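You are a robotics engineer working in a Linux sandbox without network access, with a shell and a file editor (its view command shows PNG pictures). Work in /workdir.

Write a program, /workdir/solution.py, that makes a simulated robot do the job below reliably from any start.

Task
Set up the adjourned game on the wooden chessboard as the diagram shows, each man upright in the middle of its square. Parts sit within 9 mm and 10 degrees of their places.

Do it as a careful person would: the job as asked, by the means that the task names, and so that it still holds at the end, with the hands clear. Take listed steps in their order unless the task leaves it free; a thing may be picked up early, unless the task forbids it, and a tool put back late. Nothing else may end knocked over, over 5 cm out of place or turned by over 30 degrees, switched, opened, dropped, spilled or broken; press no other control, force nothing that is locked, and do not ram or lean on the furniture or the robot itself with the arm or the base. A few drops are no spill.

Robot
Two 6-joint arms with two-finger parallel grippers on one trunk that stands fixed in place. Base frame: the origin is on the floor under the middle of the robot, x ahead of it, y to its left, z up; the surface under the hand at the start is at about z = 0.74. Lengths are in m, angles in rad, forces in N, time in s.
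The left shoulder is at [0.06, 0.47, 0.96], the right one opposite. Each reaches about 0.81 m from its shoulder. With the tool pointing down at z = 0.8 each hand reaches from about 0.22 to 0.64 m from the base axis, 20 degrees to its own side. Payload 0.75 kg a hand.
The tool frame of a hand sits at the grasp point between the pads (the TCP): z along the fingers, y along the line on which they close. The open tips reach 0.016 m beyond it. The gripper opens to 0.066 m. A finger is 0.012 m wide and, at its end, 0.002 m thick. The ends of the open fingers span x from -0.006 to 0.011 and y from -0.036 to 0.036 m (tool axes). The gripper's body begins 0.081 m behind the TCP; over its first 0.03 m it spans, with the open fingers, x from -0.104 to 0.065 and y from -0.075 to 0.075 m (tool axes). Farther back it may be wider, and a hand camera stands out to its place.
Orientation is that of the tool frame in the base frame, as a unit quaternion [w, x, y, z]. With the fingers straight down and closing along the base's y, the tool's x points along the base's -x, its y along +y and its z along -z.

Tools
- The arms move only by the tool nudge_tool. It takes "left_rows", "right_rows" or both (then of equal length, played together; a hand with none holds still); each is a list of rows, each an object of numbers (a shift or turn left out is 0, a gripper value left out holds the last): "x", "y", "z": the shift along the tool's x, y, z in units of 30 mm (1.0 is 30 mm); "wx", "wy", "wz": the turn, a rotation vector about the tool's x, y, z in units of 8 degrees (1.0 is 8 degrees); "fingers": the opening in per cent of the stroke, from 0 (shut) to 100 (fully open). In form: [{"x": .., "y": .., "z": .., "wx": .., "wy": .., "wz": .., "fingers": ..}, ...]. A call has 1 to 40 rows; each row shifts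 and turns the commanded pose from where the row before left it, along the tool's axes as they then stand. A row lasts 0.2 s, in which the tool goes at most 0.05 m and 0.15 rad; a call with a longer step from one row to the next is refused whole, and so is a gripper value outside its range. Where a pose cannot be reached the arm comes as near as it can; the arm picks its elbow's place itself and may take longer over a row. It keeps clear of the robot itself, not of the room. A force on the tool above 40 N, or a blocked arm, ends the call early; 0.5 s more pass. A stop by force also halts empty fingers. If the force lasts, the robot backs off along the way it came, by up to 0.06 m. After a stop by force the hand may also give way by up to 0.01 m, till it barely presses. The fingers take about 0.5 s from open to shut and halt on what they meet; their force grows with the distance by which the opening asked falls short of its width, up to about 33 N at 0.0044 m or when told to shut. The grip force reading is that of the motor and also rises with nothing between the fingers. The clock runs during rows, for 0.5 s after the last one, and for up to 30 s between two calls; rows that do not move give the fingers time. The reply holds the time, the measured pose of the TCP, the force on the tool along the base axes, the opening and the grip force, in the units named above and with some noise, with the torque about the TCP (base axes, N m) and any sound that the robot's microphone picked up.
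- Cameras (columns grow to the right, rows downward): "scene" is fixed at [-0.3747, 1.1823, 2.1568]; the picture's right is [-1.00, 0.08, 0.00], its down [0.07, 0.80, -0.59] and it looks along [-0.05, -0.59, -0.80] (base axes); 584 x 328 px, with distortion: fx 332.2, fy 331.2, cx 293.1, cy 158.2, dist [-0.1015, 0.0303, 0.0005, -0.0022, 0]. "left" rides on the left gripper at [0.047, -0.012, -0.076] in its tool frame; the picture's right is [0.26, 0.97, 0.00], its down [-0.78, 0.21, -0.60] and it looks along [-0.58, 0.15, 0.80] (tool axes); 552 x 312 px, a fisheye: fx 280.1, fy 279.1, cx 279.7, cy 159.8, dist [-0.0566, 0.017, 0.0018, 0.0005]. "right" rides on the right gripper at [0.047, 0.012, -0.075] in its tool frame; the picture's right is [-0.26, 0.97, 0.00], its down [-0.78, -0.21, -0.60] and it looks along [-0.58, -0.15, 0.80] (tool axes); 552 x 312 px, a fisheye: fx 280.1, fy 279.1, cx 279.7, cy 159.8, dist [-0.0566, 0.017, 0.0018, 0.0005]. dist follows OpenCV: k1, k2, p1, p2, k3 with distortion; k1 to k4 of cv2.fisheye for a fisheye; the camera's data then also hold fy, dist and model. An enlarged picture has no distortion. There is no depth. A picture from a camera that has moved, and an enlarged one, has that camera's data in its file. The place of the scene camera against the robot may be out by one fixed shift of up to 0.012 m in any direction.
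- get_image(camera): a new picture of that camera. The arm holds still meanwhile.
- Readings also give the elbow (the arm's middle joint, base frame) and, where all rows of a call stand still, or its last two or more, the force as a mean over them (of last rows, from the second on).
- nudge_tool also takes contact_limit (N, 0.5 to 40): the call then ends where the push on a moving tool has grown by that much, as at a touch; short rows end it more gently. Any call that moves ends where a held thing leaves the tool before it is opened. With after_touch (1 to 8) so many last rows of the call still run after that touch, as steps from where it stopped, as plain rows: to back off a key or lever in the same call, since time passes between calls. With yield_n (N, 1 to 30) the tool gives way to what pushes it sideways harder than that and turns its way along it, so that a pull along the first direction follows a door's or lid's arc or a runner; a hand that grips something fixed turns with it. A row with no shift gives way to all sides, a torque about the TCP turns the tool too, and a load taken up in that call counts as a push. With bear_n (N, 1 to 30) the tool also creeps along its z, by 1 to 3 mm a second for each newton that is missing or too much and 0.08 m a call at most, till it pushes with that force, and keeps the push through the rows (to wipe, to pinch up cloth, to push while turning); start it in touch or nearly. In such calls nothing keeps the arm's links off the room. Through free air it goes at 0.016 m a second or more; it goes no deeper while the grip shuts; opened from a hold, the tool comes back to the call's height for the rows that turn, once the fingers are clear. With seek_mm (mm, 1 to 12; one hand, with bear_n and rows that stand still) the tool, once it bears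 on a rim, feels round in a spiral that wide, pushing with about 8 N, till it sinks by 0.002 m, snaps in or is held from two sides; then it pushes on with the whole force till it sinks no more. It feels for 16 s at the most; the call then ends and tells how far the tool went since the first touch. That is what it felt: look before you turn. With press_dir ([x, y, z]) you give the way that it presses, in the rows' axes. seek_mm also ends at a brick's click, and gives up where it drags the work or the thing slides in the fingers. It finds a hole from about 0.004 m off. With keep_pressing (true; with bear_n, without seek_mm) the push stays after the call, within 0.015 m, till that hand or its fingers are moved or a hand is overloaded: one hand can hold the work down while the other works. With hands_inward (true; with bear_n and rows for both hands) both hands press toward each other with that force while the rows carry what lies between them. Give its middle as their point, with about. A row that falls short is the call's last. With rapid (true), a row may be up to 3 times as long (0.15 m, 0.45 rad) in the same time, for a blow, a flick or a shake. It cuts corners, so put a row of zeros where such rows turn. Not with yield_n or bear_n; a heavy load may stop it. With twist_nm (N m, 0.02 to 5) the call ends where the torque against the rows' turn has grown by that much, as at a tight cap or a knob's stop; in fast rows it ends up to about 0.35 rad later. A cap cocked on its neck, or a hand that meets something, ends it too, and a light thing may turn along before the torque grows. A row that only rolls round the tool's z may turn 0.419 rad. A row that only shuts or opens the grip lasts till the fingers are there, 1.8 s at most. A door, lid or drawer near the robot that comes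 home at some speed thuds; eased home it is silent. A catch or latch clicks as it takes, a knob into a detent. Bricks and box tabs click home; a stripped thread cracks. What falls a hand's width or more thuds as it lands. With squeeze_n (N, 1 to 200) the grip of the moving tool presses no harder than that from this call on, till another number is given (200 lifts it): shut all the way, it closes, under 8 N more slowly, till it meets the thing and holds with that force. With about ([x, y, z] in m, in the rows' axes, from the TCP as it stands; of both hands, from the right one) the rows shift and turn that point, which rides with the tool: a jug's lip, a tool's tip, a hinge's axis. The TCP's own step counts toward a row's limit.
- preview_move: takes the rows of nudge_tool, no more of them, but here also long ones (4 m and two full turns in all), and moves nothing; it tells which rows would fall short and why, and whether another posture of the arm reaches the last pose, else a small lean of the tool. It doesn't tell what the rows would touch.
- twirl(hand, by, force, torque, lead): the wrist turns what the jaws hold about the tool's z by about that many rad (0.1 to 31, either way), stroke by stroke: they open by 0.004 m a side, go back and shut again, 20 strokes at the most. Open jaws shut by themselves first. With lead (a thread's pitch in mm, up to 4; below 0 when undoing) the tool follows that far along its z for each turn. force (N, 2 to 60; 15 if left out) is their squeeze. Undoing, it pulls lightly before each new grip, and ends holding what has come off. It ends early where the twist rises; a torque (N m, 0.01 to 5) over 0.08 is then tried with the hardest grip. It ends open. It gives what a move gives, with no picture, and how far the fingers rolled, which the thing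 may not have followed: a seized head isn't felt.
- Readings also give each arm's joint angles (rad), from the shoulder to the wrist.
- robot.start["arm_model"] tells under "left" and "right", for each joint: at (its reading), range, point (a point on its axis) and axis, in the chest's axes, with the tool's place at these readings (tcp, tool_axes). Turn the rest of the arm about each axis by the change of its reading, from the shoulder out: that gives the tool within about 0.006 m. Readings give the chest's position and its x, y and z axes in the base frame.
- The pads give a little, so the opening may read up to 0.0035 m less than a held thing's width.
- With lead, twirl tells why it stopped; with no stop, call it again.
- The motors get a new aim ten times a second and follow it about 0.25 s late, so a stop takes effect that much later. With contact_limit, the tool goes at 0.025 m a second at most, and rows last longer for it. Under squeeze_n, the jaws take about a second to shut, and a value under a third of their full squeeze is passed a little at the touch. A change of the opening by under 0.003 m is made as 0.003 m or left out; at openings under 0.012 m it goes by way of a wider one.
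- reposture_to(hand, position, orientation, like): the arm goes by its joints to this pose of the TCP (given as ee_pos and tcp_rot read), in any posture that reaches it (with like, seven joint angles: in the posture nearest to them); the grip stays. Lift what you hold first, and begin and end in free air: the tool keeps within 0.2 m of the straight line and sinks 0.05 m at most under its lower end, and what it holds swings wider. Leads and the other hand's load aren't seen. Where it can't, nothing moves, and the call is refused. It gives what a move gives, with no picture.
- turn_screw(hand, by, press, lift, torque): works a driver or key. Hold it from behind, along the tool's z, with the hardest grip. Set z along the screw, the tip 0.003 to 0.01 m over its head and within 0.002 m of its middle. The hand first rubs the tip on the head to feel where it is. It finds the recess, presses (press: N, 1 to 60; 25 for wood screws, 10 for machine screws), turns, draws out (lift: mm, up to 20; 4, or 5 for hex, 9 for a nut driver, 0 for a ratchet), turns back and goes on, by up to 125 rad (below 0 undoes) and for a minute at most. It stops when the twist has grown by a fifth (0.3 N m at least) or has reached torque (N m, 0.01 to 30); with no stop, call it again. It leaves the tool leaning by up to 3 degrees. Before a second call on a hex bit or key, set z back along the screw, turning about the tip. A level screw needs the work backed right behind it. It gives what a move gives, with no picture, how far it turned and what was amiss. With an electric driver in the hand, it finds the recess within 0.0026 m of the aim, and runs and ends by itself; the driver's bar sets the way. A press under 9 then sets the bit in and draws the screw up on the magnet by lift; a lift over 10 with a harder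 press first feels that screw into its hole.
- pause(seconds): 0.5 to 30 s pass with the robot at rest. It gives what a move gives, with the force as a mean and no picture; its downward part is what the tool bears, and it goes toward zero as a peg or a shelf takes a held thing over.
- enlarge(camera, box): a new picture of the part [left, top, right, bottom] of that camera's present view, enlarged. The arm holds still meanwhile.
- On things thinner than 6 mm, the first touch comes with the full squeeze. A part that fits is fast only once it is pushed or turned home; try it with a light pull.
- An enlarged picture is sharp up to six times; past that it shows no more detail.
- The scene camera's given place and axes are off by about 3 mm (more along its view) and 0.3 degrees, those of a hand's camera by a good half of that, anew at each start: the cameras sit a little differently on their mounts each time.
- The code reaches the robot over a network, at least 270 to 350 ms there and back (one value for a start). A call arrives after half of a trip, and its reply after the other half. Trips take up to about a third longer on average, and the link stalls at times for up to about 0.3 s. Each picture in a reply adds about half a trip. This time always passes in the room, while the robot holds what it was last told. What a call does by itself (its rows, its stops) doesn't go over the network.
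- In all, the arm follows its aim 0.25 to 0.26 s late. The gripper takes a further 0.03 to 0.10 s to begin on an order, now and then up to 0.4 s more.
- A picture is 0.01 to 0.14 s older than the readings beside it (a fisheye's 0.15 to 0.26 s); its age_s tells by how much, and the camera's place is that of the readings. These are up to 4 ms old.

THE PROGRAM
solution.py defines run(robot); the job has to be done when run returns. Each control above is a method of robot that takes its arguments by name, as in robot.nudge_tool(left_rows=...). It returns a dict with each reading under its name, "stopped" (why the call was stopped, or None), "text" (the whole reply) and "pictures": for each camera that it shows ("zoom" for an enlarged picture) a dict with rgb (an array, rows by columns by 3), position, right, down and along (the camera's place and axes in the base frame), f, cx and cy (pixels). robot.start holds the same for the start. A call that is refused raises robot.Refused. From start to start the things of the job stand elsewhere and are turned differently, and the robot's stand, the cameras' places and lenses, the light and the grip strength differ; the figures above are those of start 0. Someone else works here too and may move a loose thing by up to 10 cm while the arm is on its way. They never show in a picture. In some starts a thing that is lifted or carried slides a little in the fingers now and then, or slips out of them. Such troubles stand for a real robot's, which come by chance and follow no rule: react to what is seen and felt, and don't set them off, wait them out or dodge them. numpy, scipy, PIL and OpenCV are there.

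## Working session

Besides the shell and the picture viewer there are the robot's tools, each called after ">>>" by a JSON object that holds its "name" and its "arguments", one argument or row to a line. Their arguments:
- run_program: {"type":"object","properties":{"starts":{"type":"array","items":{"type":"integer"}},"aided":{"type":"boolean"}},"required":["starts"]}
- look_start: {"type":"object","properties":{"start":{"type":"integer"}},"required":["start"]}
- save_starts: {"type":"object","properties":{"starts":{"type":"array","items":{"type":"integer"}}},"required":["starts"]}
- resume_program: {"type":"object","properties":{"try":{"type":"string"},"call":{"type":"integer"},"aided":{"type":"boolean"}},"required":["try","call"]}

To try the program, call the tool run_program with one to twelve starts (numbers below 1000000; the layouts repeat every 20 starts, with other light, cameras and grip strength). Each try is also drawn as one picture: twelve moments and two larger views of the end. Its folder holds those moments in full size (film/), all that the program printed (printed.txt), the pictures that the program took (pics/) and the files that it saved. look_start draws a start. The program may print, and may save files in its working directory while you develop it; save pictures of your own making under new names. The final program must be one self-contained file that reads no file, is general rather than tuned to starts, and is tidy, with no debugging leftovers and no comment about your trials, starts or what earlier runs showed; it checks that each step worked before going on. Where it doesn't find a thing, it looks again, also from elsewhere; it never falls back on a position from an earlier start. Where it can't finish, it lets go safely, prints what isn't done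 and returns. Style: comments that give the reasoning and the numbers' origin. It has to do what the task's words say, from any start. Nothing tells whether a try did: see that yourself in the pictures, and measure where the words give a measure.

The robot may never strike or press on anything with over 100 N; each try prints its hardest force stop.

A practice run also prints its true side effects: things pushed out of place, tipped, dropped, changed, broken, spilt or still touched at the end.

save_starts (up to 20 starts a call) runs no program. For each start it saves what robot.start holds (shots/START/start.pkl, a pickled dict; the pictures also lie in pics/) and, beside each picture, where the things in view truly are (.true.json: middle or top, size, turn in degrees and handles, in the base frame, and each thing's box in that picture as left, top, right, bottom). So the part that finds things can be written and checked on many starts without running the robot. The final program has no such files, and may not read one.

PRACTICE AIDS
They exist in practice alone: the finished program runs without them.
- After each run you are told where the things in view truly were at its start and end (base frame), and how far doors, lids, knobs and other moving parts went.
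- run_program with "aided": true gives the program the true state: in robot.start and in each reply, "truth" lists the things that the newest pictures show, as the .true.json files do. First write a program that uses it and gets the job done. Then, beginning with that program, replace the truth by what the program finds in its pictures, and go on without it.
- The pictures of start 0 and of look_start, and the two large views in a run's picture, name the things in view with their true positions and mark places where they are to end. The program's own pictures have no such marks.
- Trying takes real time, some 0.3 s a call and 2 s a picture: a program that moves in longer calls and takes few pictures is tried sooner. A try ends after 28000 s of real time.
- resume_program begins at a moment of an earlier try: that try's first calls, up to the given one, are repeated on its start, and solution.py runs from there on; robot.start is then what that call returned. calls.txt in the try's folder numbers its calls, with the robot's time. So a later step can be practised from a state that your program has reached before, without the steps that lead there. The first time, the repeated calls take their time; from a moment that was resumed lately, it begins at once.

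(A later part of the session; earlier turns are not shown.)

View /workdir/out/a.png

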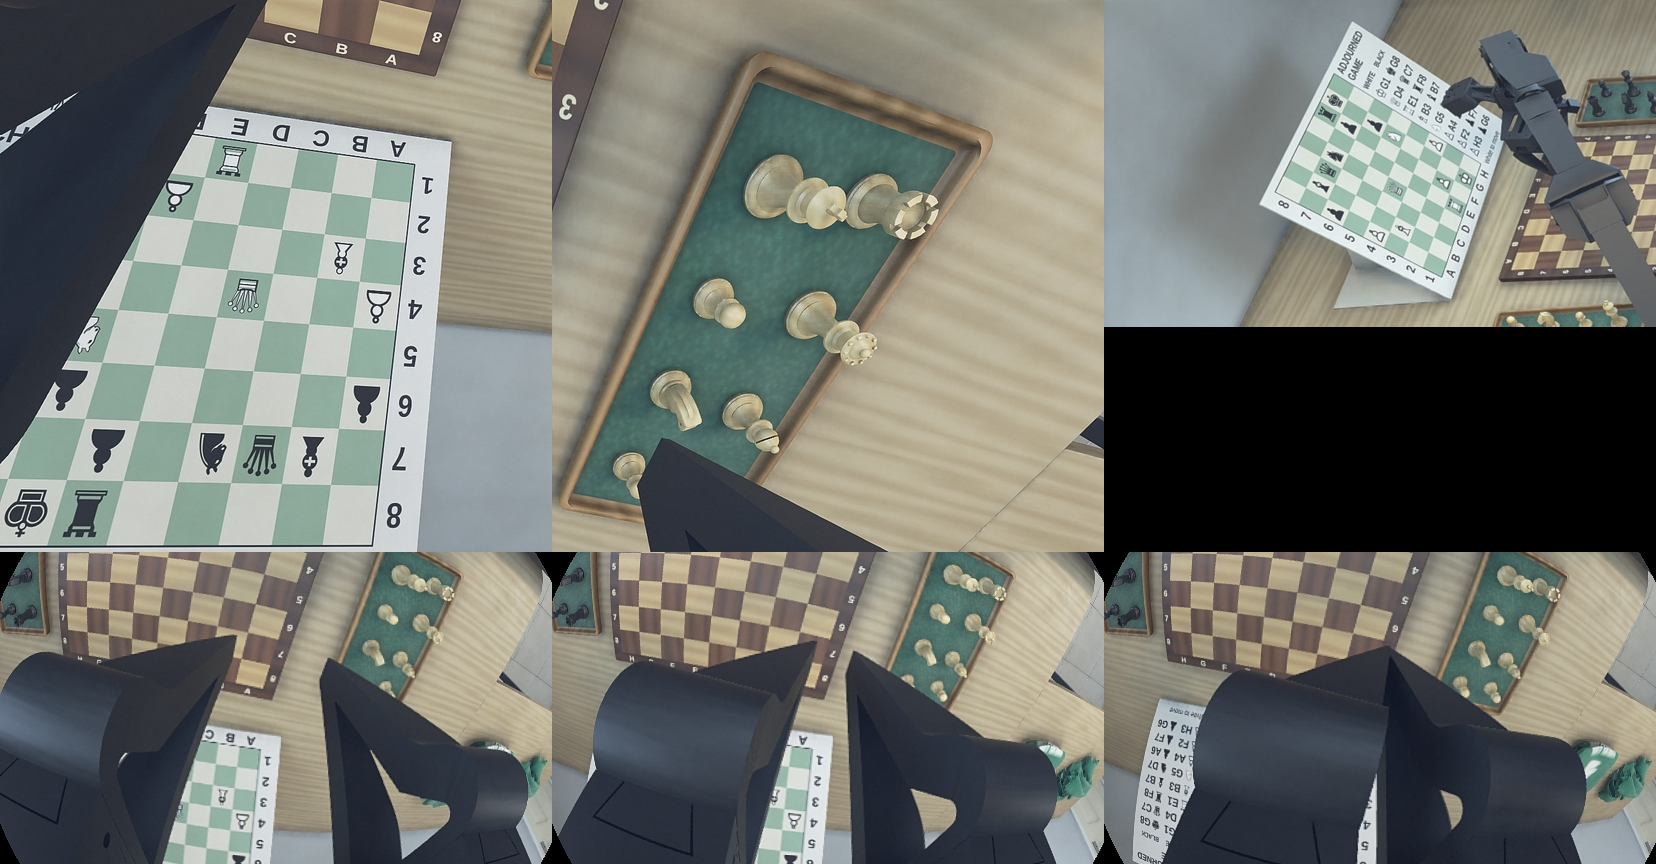

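```bash
cd /workdir; cat > dev/kin0.py <<'E'
import numpy as np, time, pickle, cv2
from scipy.spatial.transform import Rotation as Rot
def rotm(v): return cv2.Rodrigues(np.asarray(v,float))[0]
def rotv(R): return Rot.from_matrix(R).as_rotvec()
def qmat(q): return Rot.from_quat([q[1],q[2],q[3],q[0]]).as_matrix()
J=[0,1,3,4,5,6]
class Kin:
    def __init__(s,start,side):
        m=start['arm_model'][side]; c=np.array(start['chest position'])
        s.at=np.array(m['at'])[J]; s.pt=np.array(m['point'])[J]+c; s.ax=np.array(m['axis'])[J]; s.ax/=np.linalg.norm(s.ax,axis=1)[:,None]
        s.rng=np.array(m['range'])[J]
        s.p0=np.array(m['tcp'])+c; A=np.array(m['tool_axes'])
        Rq=qmat(start[side+'_tcp_rot'])
        if np.abs(A-Rq).sum()>np.abs(A.T-Rq).sum(): A=A.T
        s.R0=Rot.from_matrix(A).as_matrix()
    def fk(s,q,jac=False):
        R=np.eye(3); t=np.zeros(3); ax=[]; pt=[]
        for i in range(6):
            ax.append(R@s.ax[i]); pt.append(R@s.pt[i]+t)
            Ri=rotm(s.ax[i]*(q[i]-s.at[i])); t=t+R@(s.pt[i]-Ri@s.pt[i]); R=R@Ri
        p=R@s.p0+t; R=R@s.R0
        if jac:
            ax=np.array(ax); pt=np.array(pt)
            return p,R,np.vstack([np.cross(ax,p-pt).T,ax.T]),pt
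        return p,R
    def ik(s,p,R,q):
        q=np.array(q,float)
        for i in range(100):
            pp,RR,Jm,_=s.fk(q,True); e=np.r_[p-pp,rotv(R@RR.T)]
            if np.abs(e).max()<1e-7: break
            dq=np.linalg.solve(Jm.T@Jm+1e-6*np.eye(6),Jm.T@e); q+=dq*min(1,0.3/np.abs(dq).max())
        return q
def toolR(head,tilt):
    return rotm([0,0,head])@rotm([0,-tilt,0])@np.diag([-1.,1,-1])
class Arm:
    def __init__(s,robot,side,log):
        s.robot=robot; s.side=side; s.k=Kin(robot.start,side); s.log=log; s.read(robot.start); s.cp,s.cR=s.p.copy(),s.R.copy(); s.cq=s.q.copy()
    def read(s,r):
        s.r=r; s.p=np.array(r[s.side+'_ee_pos']); s.R=qmat(r[s.side+'_tcp_rot']); s.q=np.array(r[s.side+'_joint angles'])[J]
    def move(s,p,R,step=0.03,turn=0.1,hold=0,fingers=None,tag='',**kw):
        p=np.array(p,float); w=rotv(s.cR.T@R); n=max(1,int(np.ceil(max(np.linalg.norm(p-s.cp)/step,np.linalg.norm(w)/turn))))
        rows=[]
        for i in range(n):
            d=(s.cR@rotm(w*i/n)).T@(p-s.cp)/n/0.03; ww=np.degrees(w/n)/8
            rows.append(dict(zip(['x','y','z','wx','wy','wz'],map(float,[*d,*ww]))))
        if fingers is not None: rows[0]['fingers']=fingers
        rows+=[{}]*hold
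        for i in range(0,len(rows),40): r=s.robot.nudge_tool(**{s.side+'_rows':rows[i:i+40]},**kw)
        r.pop('truth',None)
        s.cp,s.cR=p,R; s.read(r); s.cq=s.k.ik(p,R,s.q)
        s.log.append(dict(kind='move',tag=tag,side=s.side,cp=p,cR=R,cq=s.cq,q=s.q,p=s.p,R=s.R,r=r))
        if r['stopped'] or 'short' in r['text']: print(tag,r['stopped'],r['text'][-300:])
    def pause(s,t,tag='pause'):
        r=s.robot.pause(seconds=t); r.pop('truth',None); s.read(r)
        s.log.append(dict(kind='move',tag=tag,side=s.side,cp=s.cp,cR=s.cR,cq=s.cq,q=s.q,p=s.p,R=s.R,r=r))
    def pic(s,box=None,tag='',cam=None):
        cam=cam or s.side
        r=s.robot.get_image(camera=cam) if box is None else s.robot.enlarge(camera=cam,box=[int(b) for b in box])
        pic=list(r['pictures'].values())[0]
        s.log.append(dict(kind='pic',tag=tag,side=s.side,cam=cam,q=s.q,cq=s.cq,p=s.p,R=s.R,pic=pic,truth=r.get('truth'),r=s.r))
        return pic
    def head(s,p): return np.arctan2(p[1]-s.k.pt[1][1],p[0]-s.k.pt[1][0])
E
cat dev/kin0.py > solution.py; cat >> solution.py <<'E'
def run(robot):
    log=[]; t0=time.time()
    T=robot.start['truth']; B=np.array([t for t in T if 'board' in t['name']][0]['centre'])
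    L=Arm(robot,'left',log); Rr=Arm(robot,'right',log)
    rng=np.random.default_rng(1)
    try:
      for A,O in ((L,Rr),(Rr,L)):
        sg=1 if O is L else -1
        O.move([0.36,sg*0.45,1.0],toolR(0,0))
        for i in range(22):
            p=np.array([B[0]+rng.uniform(-.1,.1),B[1]-sg*rng.uniform(0.0,.17),rng.uniform(.80,.93)])
            d=np.linalg.norm((p-A.k.pt[1])[:2]); tmin=np.arcsin(np.clip((d-0.575)/0.2,-0.2,0.7))
            tilt=max(tmin,rng.uniform(-0.2,0.4))
            A.move(p,toolR(A.head(p)+(rng.uniform(-.9,.9) if tmin<0 else 0),tilt),fingers=100,tag='big')
            A.pause(1.0)
            A.pic(box=[140,0,420,200])
        # small steps
        p=np.array([B[0],B[1]-sg*0.15,0.86]); R=toolR(A.head(p),0.2); u=np.array([np.cos(A.head(p)),np.sin(A.head(p)),0]); v=np.cross([0,0,1],u)
        A.move(p,R,tag='big')
        for ax,name in ((np.array([0,0,-1.]),'z'),(u,'u'),(v,'v')):
            for k in [1,2,3,4,5,6,5,4,3,2,1,0]:
                A.move(p+ax*k*0.003,R,tag=name,hold=1)
            for k in range(3): A.pause(2.0)
    finally:
        st={k:v for k,v in robot.start.items()}
        pickle.dump((st,log),open('log.pkl','wb'))
        print(time.time()-t0)
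E
```

```text
(no output)
```

>>> {"name": "run_program", "arguments": {
  "starts": [1,2,13],
  "aided": true
}}

```text
start 1: the program ran to its end; ended at 370 s after 226 calls; force stops 0; side effects: none; picture: runs/004_start1/film.png
truly, at the start (base frame, m): wooden chessboard middle [0.424, -0.007, 0.746], turned -88.0 degrees; white wooden king middle [0.364, 0.234, 0.778], turned -102.0 degrees; white wooden queen middle [0.407, 0.296, 0.774], turned 120.0 degrees; white wooden rook middle [0.352, 0.284, 0.765], turned -68.0 degrees; white wooden bishop middle [0.469, 0.298, 0.77], turned -137.0 degrees; white wooden knight middle [0.473, 0.247, 0.767], turned 44.0 degrees; white wooden pawn middle [0.419, 0.239, 0.762], turned 122.0 degrees; white wooden pawn middle [0.528, 0.252, 0.762], turned -133.0 degrees; white wooden pawn middle [0.519, 0.303, 0.762], turned -151.0 degrees; black wooden king middle [0.377, -0.304, 0.778], turned -179.0 degrees; black wooden queen middle [0.486, -0.309, 0.774], turned 12.0 degrees; black wooden rook middle [0.547, -0.259, 0.765], turned -130.0 degrees; black wooden bishop middle [0.436, -0.254, 0.77], turned -136.0 degrees; black wooden knight middle [0.486, -0.26, 0.767], turned 85.0 degrees; black wooden pawn middle [0.428, -0.311, 0.762], turned -93.0 degrees; black wooden pawn middle [0.539, -0.313, 0.762], turned -155.0 degrees
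truly, at the end (base frame, m): wooden chessboard middle [0.424, -0.007, 0.746], turned -88.0 degrees; white wooden king middle [0.364, 0.234, 0.778], turned -102.0 degrees; white wooden queen middle [0.407, 0.296, 0.774], turned 120.0 degrees; white wooden rook middle [0.352, 0.284, 0.765], turned -68.0 degrees; white wooden bishop middle [0.469, 0.298, 0.77], turned -137.0 degrees; white wooden knight middle [0.473, 0.247, 0.767], turned 44.0 degrees; white wooden pawn middle [0.419, 0.239, 0.762], turned 122.0 degrees; white wooden pawn middle [0.528, 0.252, 0.762], turned -133.0 degrees; white wooden pawn middle [0.519, 0.303, 0.762], turned -151.0 degrees; black wooden king middle [0.377, -0.304, 0.778], turned -179.0 degrees; black wooden queen middle [0.486, -0.309, 0.774], turned 12.0 degrees; black wooden rook middle [0.547, -0.259, 0.765], turned -130.0 degrees; black wooden bishop middle [0.436, -0.254, 0.77], turned -136.0 degrees; black wooden knight middle [0.486, -0.26, 0.767], turned 85.0 degrees; black wooden pawn middle [0.428, -0.311, 0.762], turned -93.0 degrees; black wooden pawn middle [0.539, -0.313, 0.762], turned -155.0 degrees
398.80680799484253

start 2: the program ran to its end; ended at 351 s after 226 calls; force stops 0; side effects: none; picture: runs/004_start2/film.png
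truly, at the start (base frame, m): wooden chessboard middle [0.389, -0.019, 0.746], turned -92.0 degrees; white wooden king middle [0.343, 0.267, 0.778], turned -125.0 degrees; white wooden queen middle [0.406, 0.307, 0.774], turned 97.0 degrees; white wooden rook middle [0.351, 0.318, 0.765], turned -91.0 degrees; white wooden bishop middle [0.464, 0.285, 0.77], turned -160.0 degrees; white wooden knight middle [0.447, 0.237, 0.767], turned 21.0 degrees; white wooden pawn middle [0.395, 0.25, 0.762], turned 99.0 degrees; white wooden pawn middle [0.501, 0.22, 0.762], turned -156.0 degrees; white wooden pawn middle [0.512, 0.269, 0.762], turned -174.0 degrees; black wooden king middle [0.374, -0.339, 0.778], turned -177.0 degrees; black wooden queen middle [0.483, -0.34, 0.774], turned 14.0 degrees; black wooden rook middle [0.541, -0.287, 0.765], turned -127.0 degrees; black wooden bishop middle [0.431, -0.287, 0.77], turned -134.0 degrees; black wooden knight middle [0.48, -0.29, 0.767], turned 87.0 degrees; black wooden pawn middle [0.425, -0.344, 0.762], turned -90.0 degrees; black wooden pawn middle [0.536, -0.341, 0.762], turned -152.0 degrees
truly, at the end (base frame, m): wooden chessboard middle [0.389, -0.019, 0.746], turned -92.0 degrees; white wooden king middle [0.343, 0.267, 0.778], turned -125.0 degrees; white wooden queen middle [0.406, 0.307, 0.774], turned 97.0 degrees; white wooden rook middle [0.351, 0.318, 0.765], turned -91.0 degrees; white wooden bishop middle [0.464, 0.285, 0.77], turned -160.0 degrees; white wooden knight middle [0.447, 0.237, 0.767], turned 21.0 degrees; white wooden pawn middle [0.395, 0.25, 0.762], turned 99.0 degrees; white wooden pawn middle [0.501, 0.22, 0.762], turned -156.0 degrees; white wooden pawn middle [0.512,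 0.269, 0.762], turned -174.0 degrees; black wooden king middle [0.374, -0.339, 0.778], turned -177.0 degrees; black wooden queen middle [0.483, -0.34, 0.774], turned 14.0 degrees; black wooden rook middle [0.541, -0.287, 0.765], turned -127.0 degrees; black wooden bishop middle [0.431, -0.287, 0.77], turned -134.0 degrees; black wooden knight middle [0.48, -0.29, 0.767], turned 87.0 degrees; black wooden pawn middle [0.425, -0.344, 0.762], turned -90.0 degrees; black wooden pawn middle [0.536, -0.341, 0.762], turned -152.0 degrees
384.4598581790924

start 13: the program ran to its end; ended at 351 s after 226 calls; force stops 0; side effects: none; picture: runs/004_start13/film.png
truly, at the start (base frame, m): wooden chessboard middle [0.436, -0.023, 0.746], turned -90.0 degrees; white wooden king middle [0.353, 0.235, 0.778], turned -108.0 degrees; white wooden queen middle [0.402, 0.291, 0.774], turned 114.0 degrees; white wooden rook middle [0.346, 0.286, 0.765], turned -75.0 degrees; white wooden bishop middle [0.464, 0.286, 0.77], turned -143.0 degrees; white wooden knight middle [0.462, 0.236, 0.767], turned 37.0 degrees; white wooden pawn middle [0.408, 0.233, 0.762], turned 116.0 degrees; white wooden pawn middle [0.518, 0.234, 0.762], turned -140.0 degrees; white wooden pawn middle [0.515, 0.285, 0.762], turned -157.0 degrees; black wooden king middle [0.379, -0.301, 0.778], turned -175.0 degrees; black wooden queen middle [0.488, -0.3, 0.774], turned 16.0 degrees; black wooden rook middle [0.545, -0.246, 0.765], turned -126.0 degrees; black wooden bishop middle [0.435, -0.248, 0.77], turned -132.0 degrees; black wooden knight middle [0.484, -0.251, 0.767], turned 88.0 degrees; black wooden pawn middle [0.43, -0.305, 0.762], turned -89.0 degrees; black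 wooden pawn middle [0.541, -0.3, 0.762], turned -151.0 degrees
truly, at the end (base frame, m): wooden chessboard middle [0.436, -0.023, 0.746], turned -90.0 degrees; white wooden king middle [0.353, 0.235, 0.778], turned -108.0 degrees; white wooden queen middle [0.402, 0.291, 0.774], turned 114.0 degrees; white wooden rook middle [0.346, 0.286, 0.765], turned -75.0 degrees; white wooden knight middle [0.462, 0.236, 0.767], turned 37.0 degrees; white wooden pawn middle [0.408, 0.233, 0.762], turned 116.0 degrees; white wooden pawn middle [0.518, 0.234, 0.762], turned -140.0 degrees; white wooden pawn middle [0.515, 0.285, 0.762], turned -157.0 degrees; black wooden king middle [0.379, -0.301, 0.778], turned -175.0 degrees; black wooden queen middle [0.488, -0.3, 0.774], turned 16.0 degrees; black wooden rook middle [0.545, -0.246, 0.765], turned -126.0 degrees; black wooden bishop middle [0.435, -0.248, 0.77], turned -132.0 degrees; black wooden knight middle [0.484, -0.251, 0.767], turned 88.0 degrees; black wooden pawn middle [0.43, -0.305, 0.762], turned -89.0 degrees; black wooden pawn middle [0.541, -0.3, 0.762], turned -151.0 degrees; black wooden pawn middle [0.374, -0.252, 0.762], turned 170.0 degrees
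373.3014578819275
```

```bash
cd /workdir; cat > dev/an1.py <<'E'
import sys; sys.path.insert(0,'dev')
from kin0 import *
np.set_printoptions(precision=1,suppress=True,linewidth=200,floatmode='fixed',sign=' ')
st,log=pickle.load(open('runs/004_start1/log.pkl','rb'))
K={s:Kin(st,s) for s in('left','right')}
prev=None
f=lambda a:' '.join('%5.0f'%x for x in a)
g=lambda a:' '.join('%5.1f'%x for x in a)
n=0
for e in log:
    if e['kind']!='move' or e['side']!='left': continue
    k=K[e['side']]; p,R=k.fk(e['q'])
    dq=e['cq']-(prev if prev is not None else e['cq']); prev=e['cq']
    n+=1
    if 20<n<45: continue
    print('%-5s'%e['tag'],'dcq',f(dq*1e3),'| q-cq',f((e['q']-e['cq'])*1e3),'| p-cp',g((e['p']-e['cp'])*1e3),'|fk',g([np.linalg.norm(p-e['p'])*1e3]))
E
python3 dev/an1.py
```

```text
big   dcq     0     0     0     0     0     0 | q-cq     4   -12    -7    -4     8    13 | p-cp   1.0  -3.3   7.4 |fk   0.3
pause dcq     0     0     0     0     0     0 | q-cq     4   -10    -6    -0     4    12 | p-cp   0.7  -3.1   6.4 |fk   0.5
big   dcq    73    55  -285  -158   477  -339 | q-cq    -5    -7     5     6     2     3 | p-cp   0.3   1.6   1.5 |fk   0.5
pause dcq     0     0     0     0     0     0 | q-cq    -5    -5     1     4     4     3 | p-cp   0.5   1.4   1.8 |fk   0.6
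big   dcq   -13   178  -263    10   -85   496 | q-cq     3    -4     4     6     7    -8 | p-cp  -3.4  -0.8   0.1 |fk   0.9
pause dcq     0     0     0     0     0     0 | q-cq     3    -2     2     6     7    -6 | p-cp  -2.8  -1.1   0.4 |fk   0.2
big   dcq   195   238  -510  -128   515   455 | q-cq    -2    -5     3     0    -4    -9 | p-cp   0.7   0.2   1.4 |fk   0.8
pause dcq     0     0     0     0     0     0 | q-cq    -2     4   -10    -2    10    -8 | p-cp   0.9   0.4   1.3 |fk   1.0
big   dcq   -43  -413   828   -85  -465   941 | q-cq     2    16    -8     5    -0   -15 | p-cp  -1.0  -1.7  -5.7 |fk   0.5
pause dcq     0     0     0     0     0     0 | q-cq     2    14    -4     5    -0   -13 | p-cp  -1.1  -1.2  -5.5 |fk   0.5
big   dcq  -205   401  -867    85   509  -941 | q-cq     1     6   -15     2    13     6 | p-cp  -0.1  -0.9   0.6 |fk   0.5
pause dcq     0     0     0     0     0     0 | q-cq     0    12   -27     2    20     4 | p-cp   0.4  -1.2   1.6 |fk   0.6
big   dcq   140  -461   859    29  -257   198 | q-cq    -0    22   -17    -3     3    -5 | p-cp   2.5  -1.7  -5.4 |fk   0.2
pause dcq     0     0     0     0     0     0 | q-cq    -0    20   -12    -3     1    -5 | p-cp   1.8  -1.1  -5.4 |fk   0.4
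big   dcq   -74   465 -1026   -25   503  -148 | q-cq     4    -2     2     3     3    11 | p-cp  -2.6  -1.8   0.2 |fk   0.3
pause dcq     0     0     0     0     0     0 | q-cq     4     9   -21     3    15     6 | p-cp  -1.7  -2.5   0.6 |fk   0.5
big   dcq   194  -244   606    -4  -744   -51 | q-cq    -4    21    -2     3     2     3 | p-cp   0.7   2.1 -11.1 |fk   0.7
pause dcq     0     0     0     0     0     0 | q-cq    -4    19    -0     2    -3     3 | p-cp   1.1   2.0 -11.1 |fk   0.3
big   dcq   -72   115  -327    -0   418    -0 | q-cq     1   -12    21     0   -14    -2 | p-cp  -1.2   0.4   0.5 |fk   0.2
pause dcq     0     0     0     0     0     0 | q-cq     1   -11    19     0   -12    -2 | p-cp  -1.2   0.5   0.6 |fk   0.2
big   dcq   -88   -57   203    39  -300  -691 | q-cq     3    16    -8     2     5     6 | p-cp  -0.9  -1.1  -5.5 |fk   0.3
z     dcq     0     5     3    -0    -8     0 | q-cq     3    11    -4     3     3     4 | p-cp  -0.8  -1.4  -3.9 |fk   0.7
z     dcq     0     5     3    -0    -8     0 | q-cq     3     6    -6     3     4     4 | p-cp  -0.2  -1.8  -0.9 |fk   0.5
z     dcq    -0     5     3    -0    -8     0 | q-cq     1     1    -9     3     5     4 | p-cp   0.5  -2.3   1.9 |fk   0.6
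z     dcq     0     5     3    -0    -8     0 | q-cq     1    -4    -8     3     6     4 | p-cp   1.2  -2.7   4.6 |fk   0.8
z     dcq     0     5     3    -0    -8     0 | q-cq     1    -9    -9     3     7     4 | p-cp   1.6  -3.3   6.8 |fk   0.8
z     dcq     0     5     3    -0    -8     0 | q-cq     1    -9   -10     3     5     4 | p-cp   1.7  -3.0   7.3 |fk   0.5
z     dcq    -0    -5    -3     0     8    -0 | q-cq     1    -4    -8     3     2     4 | p-cp   1.2  -2.6   3.9 |fk   0.6
z     dcq    -0    -5    -3     0     8    -0 | q-cq     1     1    -3     3     2     4 | p-cp   0.0  -1.5   0.5 |fk   0.5
z     dcq     0    -5    -3     0     8    -0 | q-cq     1     6    -2     3     3     4 | p-cp  -1.4  -0.4  -2.8 |fk   0.7
z     dcq    -0    -5    -3     0     8    -0 | q-cq     1    11     1     3     0     4 | p-cp  -2.1   0.5  -5.9 |fk   0.6
z     dcq    -0    -5    -3     0     8    -0 | q-cq     1    14     4     3     1     4 | p-cp  -3.2   1.0  -8.7 |fk   1.0
z     dcq    -0    -5    -3     0     8    -0 | q-cq     1    16     6     3     2     4 | p-cp  -3.7   1.8  -9.4 |fk   0.3
pause dcq     0     0     0     0     0     0 | q-cq     1    14     4     3     2     3 | p-cp  -3.4   1.2  -8.4 |fk   0.8
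pause dcq     0     0     0     0     0     0 | q-cq     1    14     4     3     2     3 | p-cp  -2.9   1.2  -7.6 |fk   0.4
pause dcq     0     0     0     0     0     0 | q-cq     1    12     2     3     2     3 | p-cp  -2.5   0.9  -6.8 |fk   0.5
u     dcq    -0     9   -15     0     6    -0 | q-cq     1     3     3     3     4     3 | p-cp  -2.2   0.5  -2.8 |fk   0.4
u     dcq    -0     9   -15     0     6    -0 | q-cq     1    -6     4     5     4     3 | p-cp  -1.8   0.3   1.1 |fk   0.5
u     dcq    -0     9   -15     0     6    -0 | q-cq     1    -9     7     5     2     3 | p-cp  -1.9   0.2   2.3 |fk   0.5
u     dcq    -0     9   -15     0     7    -0 | q-cq     1    -7     5     5     3     3 | p-cp  -1.3   0.1   2.2 |fk   0.7
u     dcq    -0     9   -16     0     7    -0 | q-cq    -1    -9     7     5     1     3 | p-cp  -1.8   0.6   1.8 |fk   0.9
u     dcq    -0     9   -16     0     7    -0 | q-cq    -1    -6     5     5     1     1 | p-cp  -1.5   0.2   1.5 |fk   0.7
u     dcq     0    -9    16    -0    -7     0 | q-cq    -1     3    -7     5     5     3 | p-cp   0.5  -1.5   0.4 |fk   0.7
u     dcq     0    -9    16    -0    -7     0 | q-cq    -1    12    -8     5     5     3 | p-cp  -0.1  -1.0  -3.9 |fk   0.7
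u     dcq     0    -9    15    -0    -7     0 | q-cq     1    15    -9     5     5     3 | p-cp  -0.5  -0.7  -5.3 |fk   0.5
u     dcq     0    -9    15    -0    -6     0 | q-cq     1    19   -11     5     7     3 | p-cp   0.2  -1.2  -5.8 |fk   0.9
u     dcq     0    -9    15    -0    -6     0 | q-cq     1    19   -11     3     4     3 | p-cp   0.1  -1.2  -6.5 |fk   0.5
u     dcq     0    -9    15    -0    -6     0 | q-cq     1    19   -12     3     5     3 | p-cp   0.3  -1.4  -6.2 |fk   0.5
pause dcq     0     0     0     0     0     0 | q-cq    -1    19   -10     3     5     3 | p-cp   0.2  -1.2  -6.0 |fk   1.0
pause dcq     0     0     0     0     0     0 | q-cq    -1    18   -10     3     5     3 | p-cp   0.0  -1.0  -5.8 |fk   0.9
pause dcq     0     0     0     0     0     0 | q-cq    -1    16    -8     5     5     3 | p-cp   0.0  -0.9  -5.7 |fk   0.7
v     dcq    -7     0    -0     2     0    -8 | q-cq     4    16    -8     3     5     5 | p-cp  -1.1  -2.1  -5.2 |fk   0.6
v     dcq    -7     0    -0     2     0    -8 | q-cq     4    16    -8     2     3     7 | p-cp  -1.4  -2.4  -5.2 |fk   0.5
v     dcq    -7     0    -0     2     0    -8 | q-cq     4    13    -8     4     3     7 | p-cp  -1.3  -2.0  -5.1 |fk   0.9
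v     dcq    -7     0    -0     2     0    -8 | q-cq     4    13    -6     2     3     7 | p-cp  -1.6  -2.2  -5.0 |fk   0.4
v     dcq    -7     0    -0     2     0    -8 | q-cq     6    13    -6     1     2     8 | p-cp  -2.0  -2.7  -4.6 |fk   0.2
v     dcq    -7     0    -1     2     0    -8 | q-cq     3    13    -5     4     2     5 | p-cp  -1.4  -1.7  -4.4 |fk   0.4
v     dcq     7    -0     1    -2    -0     8 | q-cq    -4    11    -6     5     2    -3 | p-cp   0.6   0.6  -4.3 |fk   0.8
v     dcq     7    -0     0    -2    -0     8 | q-cq    -6    11    -6     7     3    -7 | p-cp   1.2   1.2  -4.3 |fk   0.7
v     dcq     7    -0     0    -2    -0     8 | q-cq    -5    11    -7     7     3    -6 | p-cp   1.4   1.0  -4.4 |fk   0.8
v     dcq     7    -0     0    -2    -0     8 | q-cq    -7    12    -7     7     3    -7 | p-cp   1.3   1.2  -4.0 |fk   0.8
v     dcq     7    -0     0    -2    -0     8 | q-cq    -7    12    -5     7     3    -8 | p-cp   1.7   1.7  -4.4 |fk   0.4
v     dcq     7    -0     0    -2    -0     8 | q-cq    -4    12    -5     7     2    -6 | p-cp   1.1   1.0  -4.4 |fk   0.5
pause dcq     0     0     0     0     0     0 | q-cq    -4    11    -3     7     2    -6 | p-cp   0.8   1.1  -4.4 |fk   0.4
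pause dcq     0     0     0     0     0     0 | q-cq    -4    11    -3     5     2    -6 | p-cp   0.4   1.0  -4.1 |fk   0.4
pause dcq     0     0     0     0     0     0 | q-cq    -4     9    -1     5     2    -6 | p-cp   0.2   1.0  -4.0 |fk   0.6
      dcq  -665  -634   348     0   486    67 | q-cq    -6    15    14    17   -10    -8 | p-cp  -1.1  -1.5  -8.1 |fk   0.3
```

```bash
cd /workdir; cat > dev/viz.py <<'E'
import numpy as np, cv2
def mont(ims,cols,name='out/a.png',size=None):
    if size: ims=[cv2.resize(i,(size,int(size*i.shape[0]/i.shape[1])),interpolation=cv2.INTER_AREA) for i in ims]
    ims=[i if i.ndim==3 else np.dstack([i]*3) for i in ims]
    h=max(i.shape[0] for i in ims); w=max(i.shape[1] for i in ims)
    rows=(len(ims)+cols-1)//cols; m=np.zeros((rows*h,cols*w,3),np.uint8)
    for k,i in enumerate(ims): m[k//cols*h:k//cols*h+i.shape[0],k%cols*w:k%cols*w+i.shape[1]]=i
    cv2.imwrite(name,m[...,::-1])
E
python3 -c "
import sys; sys.path.insert(0,'dev')
from viz import *; import pickle
ims=[]
for s in (1,2,13):
    st,log=pickle.load(open(f'runs/004_start{s}/log.pkl','rb'))
    P=[e for e in log if e['kind']=='pic']
    ims+=[P[i]['pic']['rgb'] for i in (0,3,8,25,30)]
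print({k:v for k,v in P[0]['pic'].items() if k!='rgb'})
mont(ims,5,size=330)"
```

```text
{'position': array([0.3927, 0.1923, 0.8781]), 'right': array([ 0.7276,  0.6793, -0.0957]), 'down': array([ 0.422 , -0.3332,  0.8431]), 'along': array([ 0.5409, -0.6539, -0.5291]), 'f': 422.8, 'cx': 275.1, 'cy': 399.9, 'age_s': 0.231}
```

View /workdir/out/a.png

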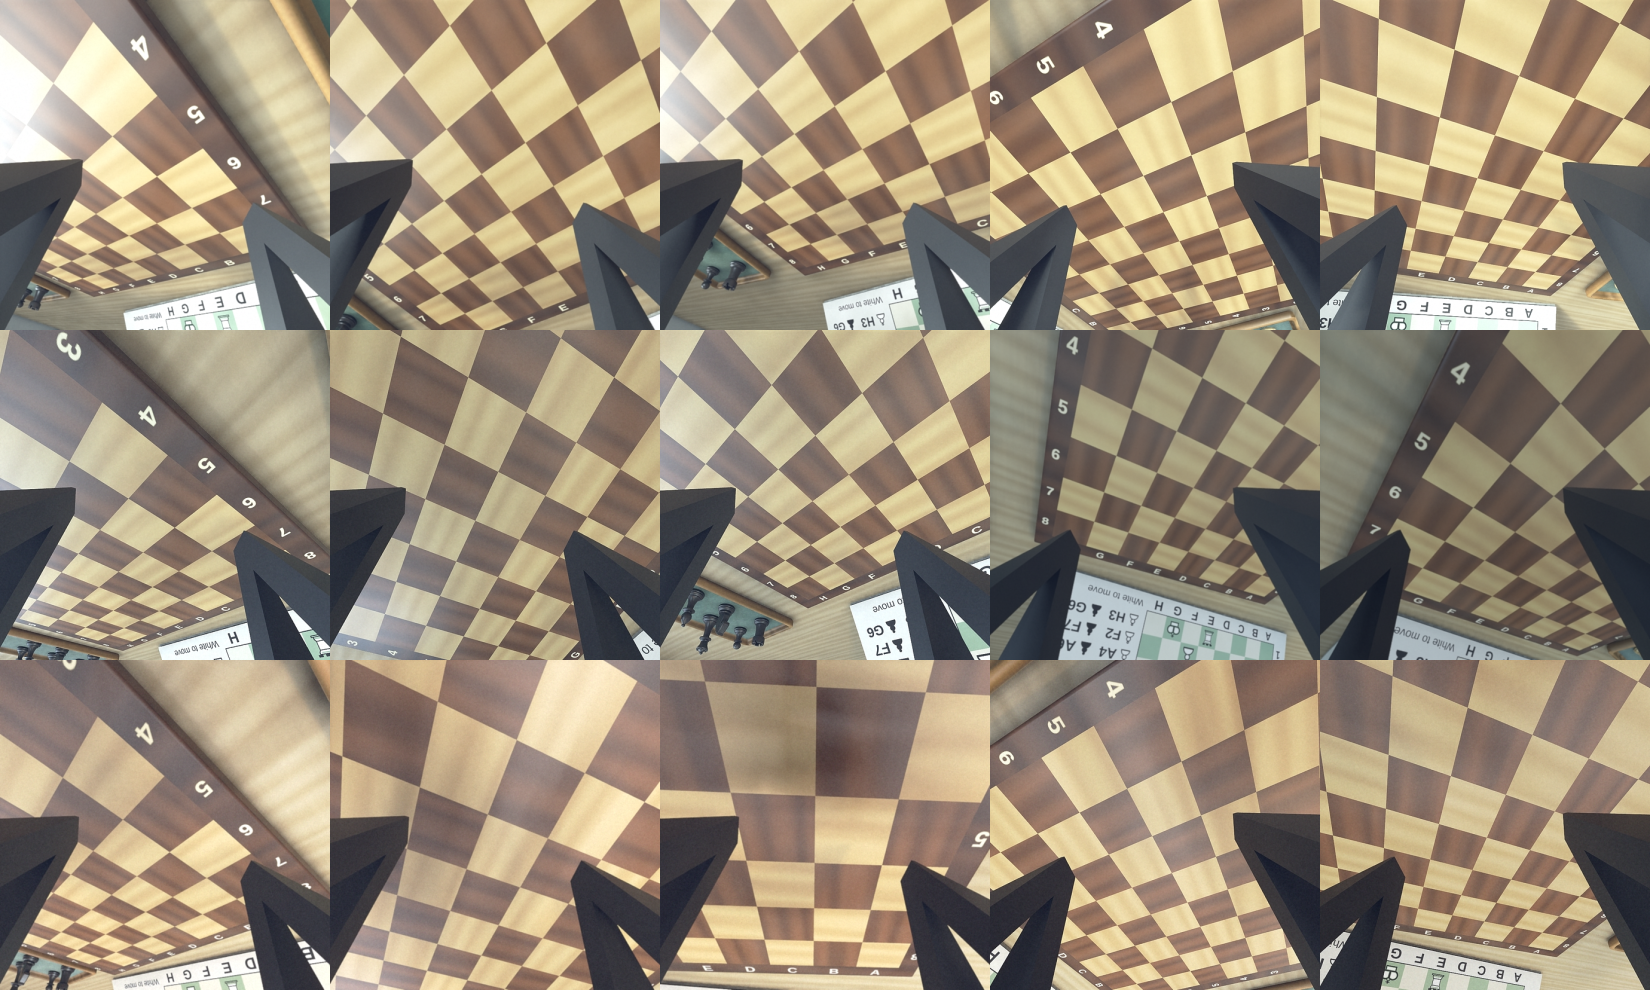

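```bash
cd /workdir; cat > dev/lat0.py <<'E'
import numpy as np, cv2
from scipy import ndimage as ndi
def sample(img,pts):
    pts=np.asarray(pts,np.float32); flat=pts.reshape(-1,2); n=len(flat); pad=-n%1024
    m=np.vstack([flat,np.zeros((pad,2),np.float32)]).reshape(-1,1024,2)
    o=cv2.remap(img,m,None,cv2.INTER_LINEAR,borderMode=cv2.BORDER_REPLICATE)
    return o.reshape((-1,)+img.shape[2:])[:n].reshape(pts.shape[:-1]+img.shape[2:])
def crossings(gray):
    g=cv2.GaussianBlur(gray,(0,0),2.0)
    xx,yy,xy=(cv2.Sobel(g,cv2.CV_32F,a,b,ksize=3) for a,b in((2,0),(0,2),(1,1)))
    s=np.sqrt(np.maximum(xy*xy-xx*yy,0))
    pk=(s==cv2.dilate(s,np.ones((7,7))))&(s>0.8); pk[:6]=pk[-6:]=False; pk[:,:6]=pk[:,-6:]=False
    y,x=np.nonzero(pk); o=np.argsort(-s[y,x])[:2500]; p=np.c_[x,y][o].astype(np.float32)
    if not len(p): return p,p,p
    soft=cv2.GaussianBlur(gray,(0,0),1.0)
    p=cv2.cornerSubPix(soft,p[:,None].copy(),(4,4),(-1,-1),(3,20,0.01))[:,0]
    a=np.arange(32)*np.pi/16; ring=np.c_[np.cos(a),np.sin(a)]
    v=sample(soft,p[:,None]+5*ring); v-=v.mean(1,keepdims=True)
    even=(v[:,:16]+v[:,16:])/2; odd=(v[:,:16]-v[:,16:])/2
    even-=(even.max(1,keepdims=True)+even.min(1,keepdims=True))/2
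    nx=np.roll(even,-1,1); up=(even<=0)&(nx>0); dn=(even>0)&(nx<=0)
    ok=(odd.std(1)<0.3*even.std(1))&(up.sum(1)==1)&(even.std(1)>1.5)
    out=[]
    for m in(up,dn):
        i=m.argmax(1); r=np.arange(len(i)); t=(i+even[r,i]/(even[r,i]-nx[r,i]+1e-9))*np.pi/16
        out.append(np.c_[np.cos(t),np.sin(t)][ok])
    return p[ok].astype(float),*out
def happly(H,p):
    q=np.asarray(p,float)@H[:,:2].T+H[:,2]; return q[...,:2]/q[...,2:]
def lattices(gray):
    p,e1,e2=crossings(gray); free=np.ones(len(p),bool); found=[]
    for s in range(len(p)):
        if not free[s]: continue
        d=p-p[s]; L=np.linalg.norm(d,axis=1)+1e-9; nb=[]
        for e,o in((e1,e2),(e2,e1)):
            ok=free&(L>9)&(np.abs(d@e[s])/L>0.985)&(np.abs((d*o).sum(1))/L>0.985)
            if ok.any(): nb.append(np.where(ok)[0][L[ok].argmin()])
        if len(nb)<2: continue
        r=np.linalg.norm(p-(p[nb[0]]+p[nb[1]]-p[s]),axis=1); k=r.argmin()
        if r[k]>0.3*L[nb].min() or len({s,k,*nb})<4: continue
        cells={(0,0):s,(1,0):nb[0],(0,1):nb[1],(1,1):k}
        while True:
            H=cv2.findHomography(np.array(list(cells),float),p[list(cells.values())])[0]
            if H is None: break
            reach=1 if len(cells)<9 else 2
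            g=happly(np.linalg.inv(H),p); ij=np.rint(g); have=np.array(list(cells))
            ok=free&(np.abs(g-ij).max(1)<(0.1 if reach==1 else 0.06))&(np.abs(ij[:,None]-have).max(2).min(1)<=reach)
            new={tuple(ij[i].astype(int)):i for i in np.where(ok)[0] if tuple(ij[i].astype(int)) not in cells}
            if not new: break
            cells.update(new)
        if len(cells)>=6 and H is not None:
            free[list(cells.values())]=False; found.append((np.array(list(cells),float),p[list(cells.values())]))
    return sorted(found,key=lambda f:-len(f[0]))
E
cat > dev/an2.py <<'E'
import sys; sys.path.insert(0,'dev')
from kin0 import *; from lat0 import *; from viz import *
ims=[]
for s in (1,2,13):
    st,log=pickle.load(open(f'runs/004_start{s}/log.pkl','rb'))
    P=[e for e in log if e['kind']=='pic']
    o=[]
    for e in P:
        rgb=e['pic']['rgb']; t=time.time(); L=lattices(rgb.astype(np.float32).mean(2))
        if L:
            ij,p=L[0]; H=cv2.findHomography(ij,p)[0]; o.append('%d:%.2f'%(len(ij),np.sqrt(((happly(H,ij)-p)**2).mean())))
            if len(ij)>24 and len(ims)<4:
                S=np.array([[1/76,0,ij[:,0].min()-2.5],[0,1/76,ij[:,1].min()-2.5],[0,0,1]])
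                ims.append(cv2.warpPerspective(rgb,H@S,(836,836),flags=cv2.WARP_INVERSE_MAP|cv2.INTER_LINEAR))
        else: o.append('-')
    print(' '.join(o),time.time()-t)
mont(ims[:2],2)
E
python3 dev/an2.py
```

```text
21:0.13 33:0.13 17:0.09 30:0.10 11:0.07 10:0.06 15:0.40 24:0.50 28:0.10 30:0.10 15:0.40 25:0.20 38:0.12 33:0.10 30:0.21 42:0.16 28:0.10 24:0.09 20:0.49 37:0.10 24:0.08 20:0.65 8:0.04 10:0.46 25:0.54 37:0.09 17:0.58 26:0.07 11:0.13 11:0.22 32:0.09 12:0.05 12:0.07 40:0.09 17:0.35 18:0.08 25:0.07 40:0.19 36:0.38 19:0.09 8:0.05 25:0.08 36:0.33 12:0.29 0.037322282791137695
28:0.11 32:0.11 25:0.09 32:0.08 19:0.06 17:0.07 7:0.06 17:0.27 27:0.06 19:0.07 22:0.24 20:0.31 41:0.14 34:0.08 25:0.08 37:0.08 27:0.28 19:0.09 16:0.10 24:0.07 23:0.08 12:0.13 31:0.10 18:0.10 24:0.09 26:0.11 19:0.07 31:0.13 22:0.22 28:0.09 23:0.14 20:0.10 17:0.08 26:0.39 19:0.09 6:0.06 20:0.08 13:0.10 35:0.11 31:0.11 33:0.11 34:0.14 22:0.11 33:0.10 0.03964972496032715
25:0.15 38:0.14 15:0.09 26:0.12 11:0.09 10:0.40 10:0.11 18:0.11 16:0.12 30:0.11 14:0.52 21:0.32 38:0.16 31:0.10 14:0.11 9:1.69 12:0.10 8:0.08 26:0.13 39:0.12 21:0.11 20:0.29 7:0.06 9:0.07 25:0.63 32:0.08 16:0.50 26:0.07 13:0.07 9:0.06 32:0.40 11:0.05 11:0.07 39:0.10 18:1.51 18:0.10 25:0.35 13:0.10 34:0.36 19:0.20 8:0.03 25:0.70 35:0.09 10:0.06 0.05039167404174805
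```

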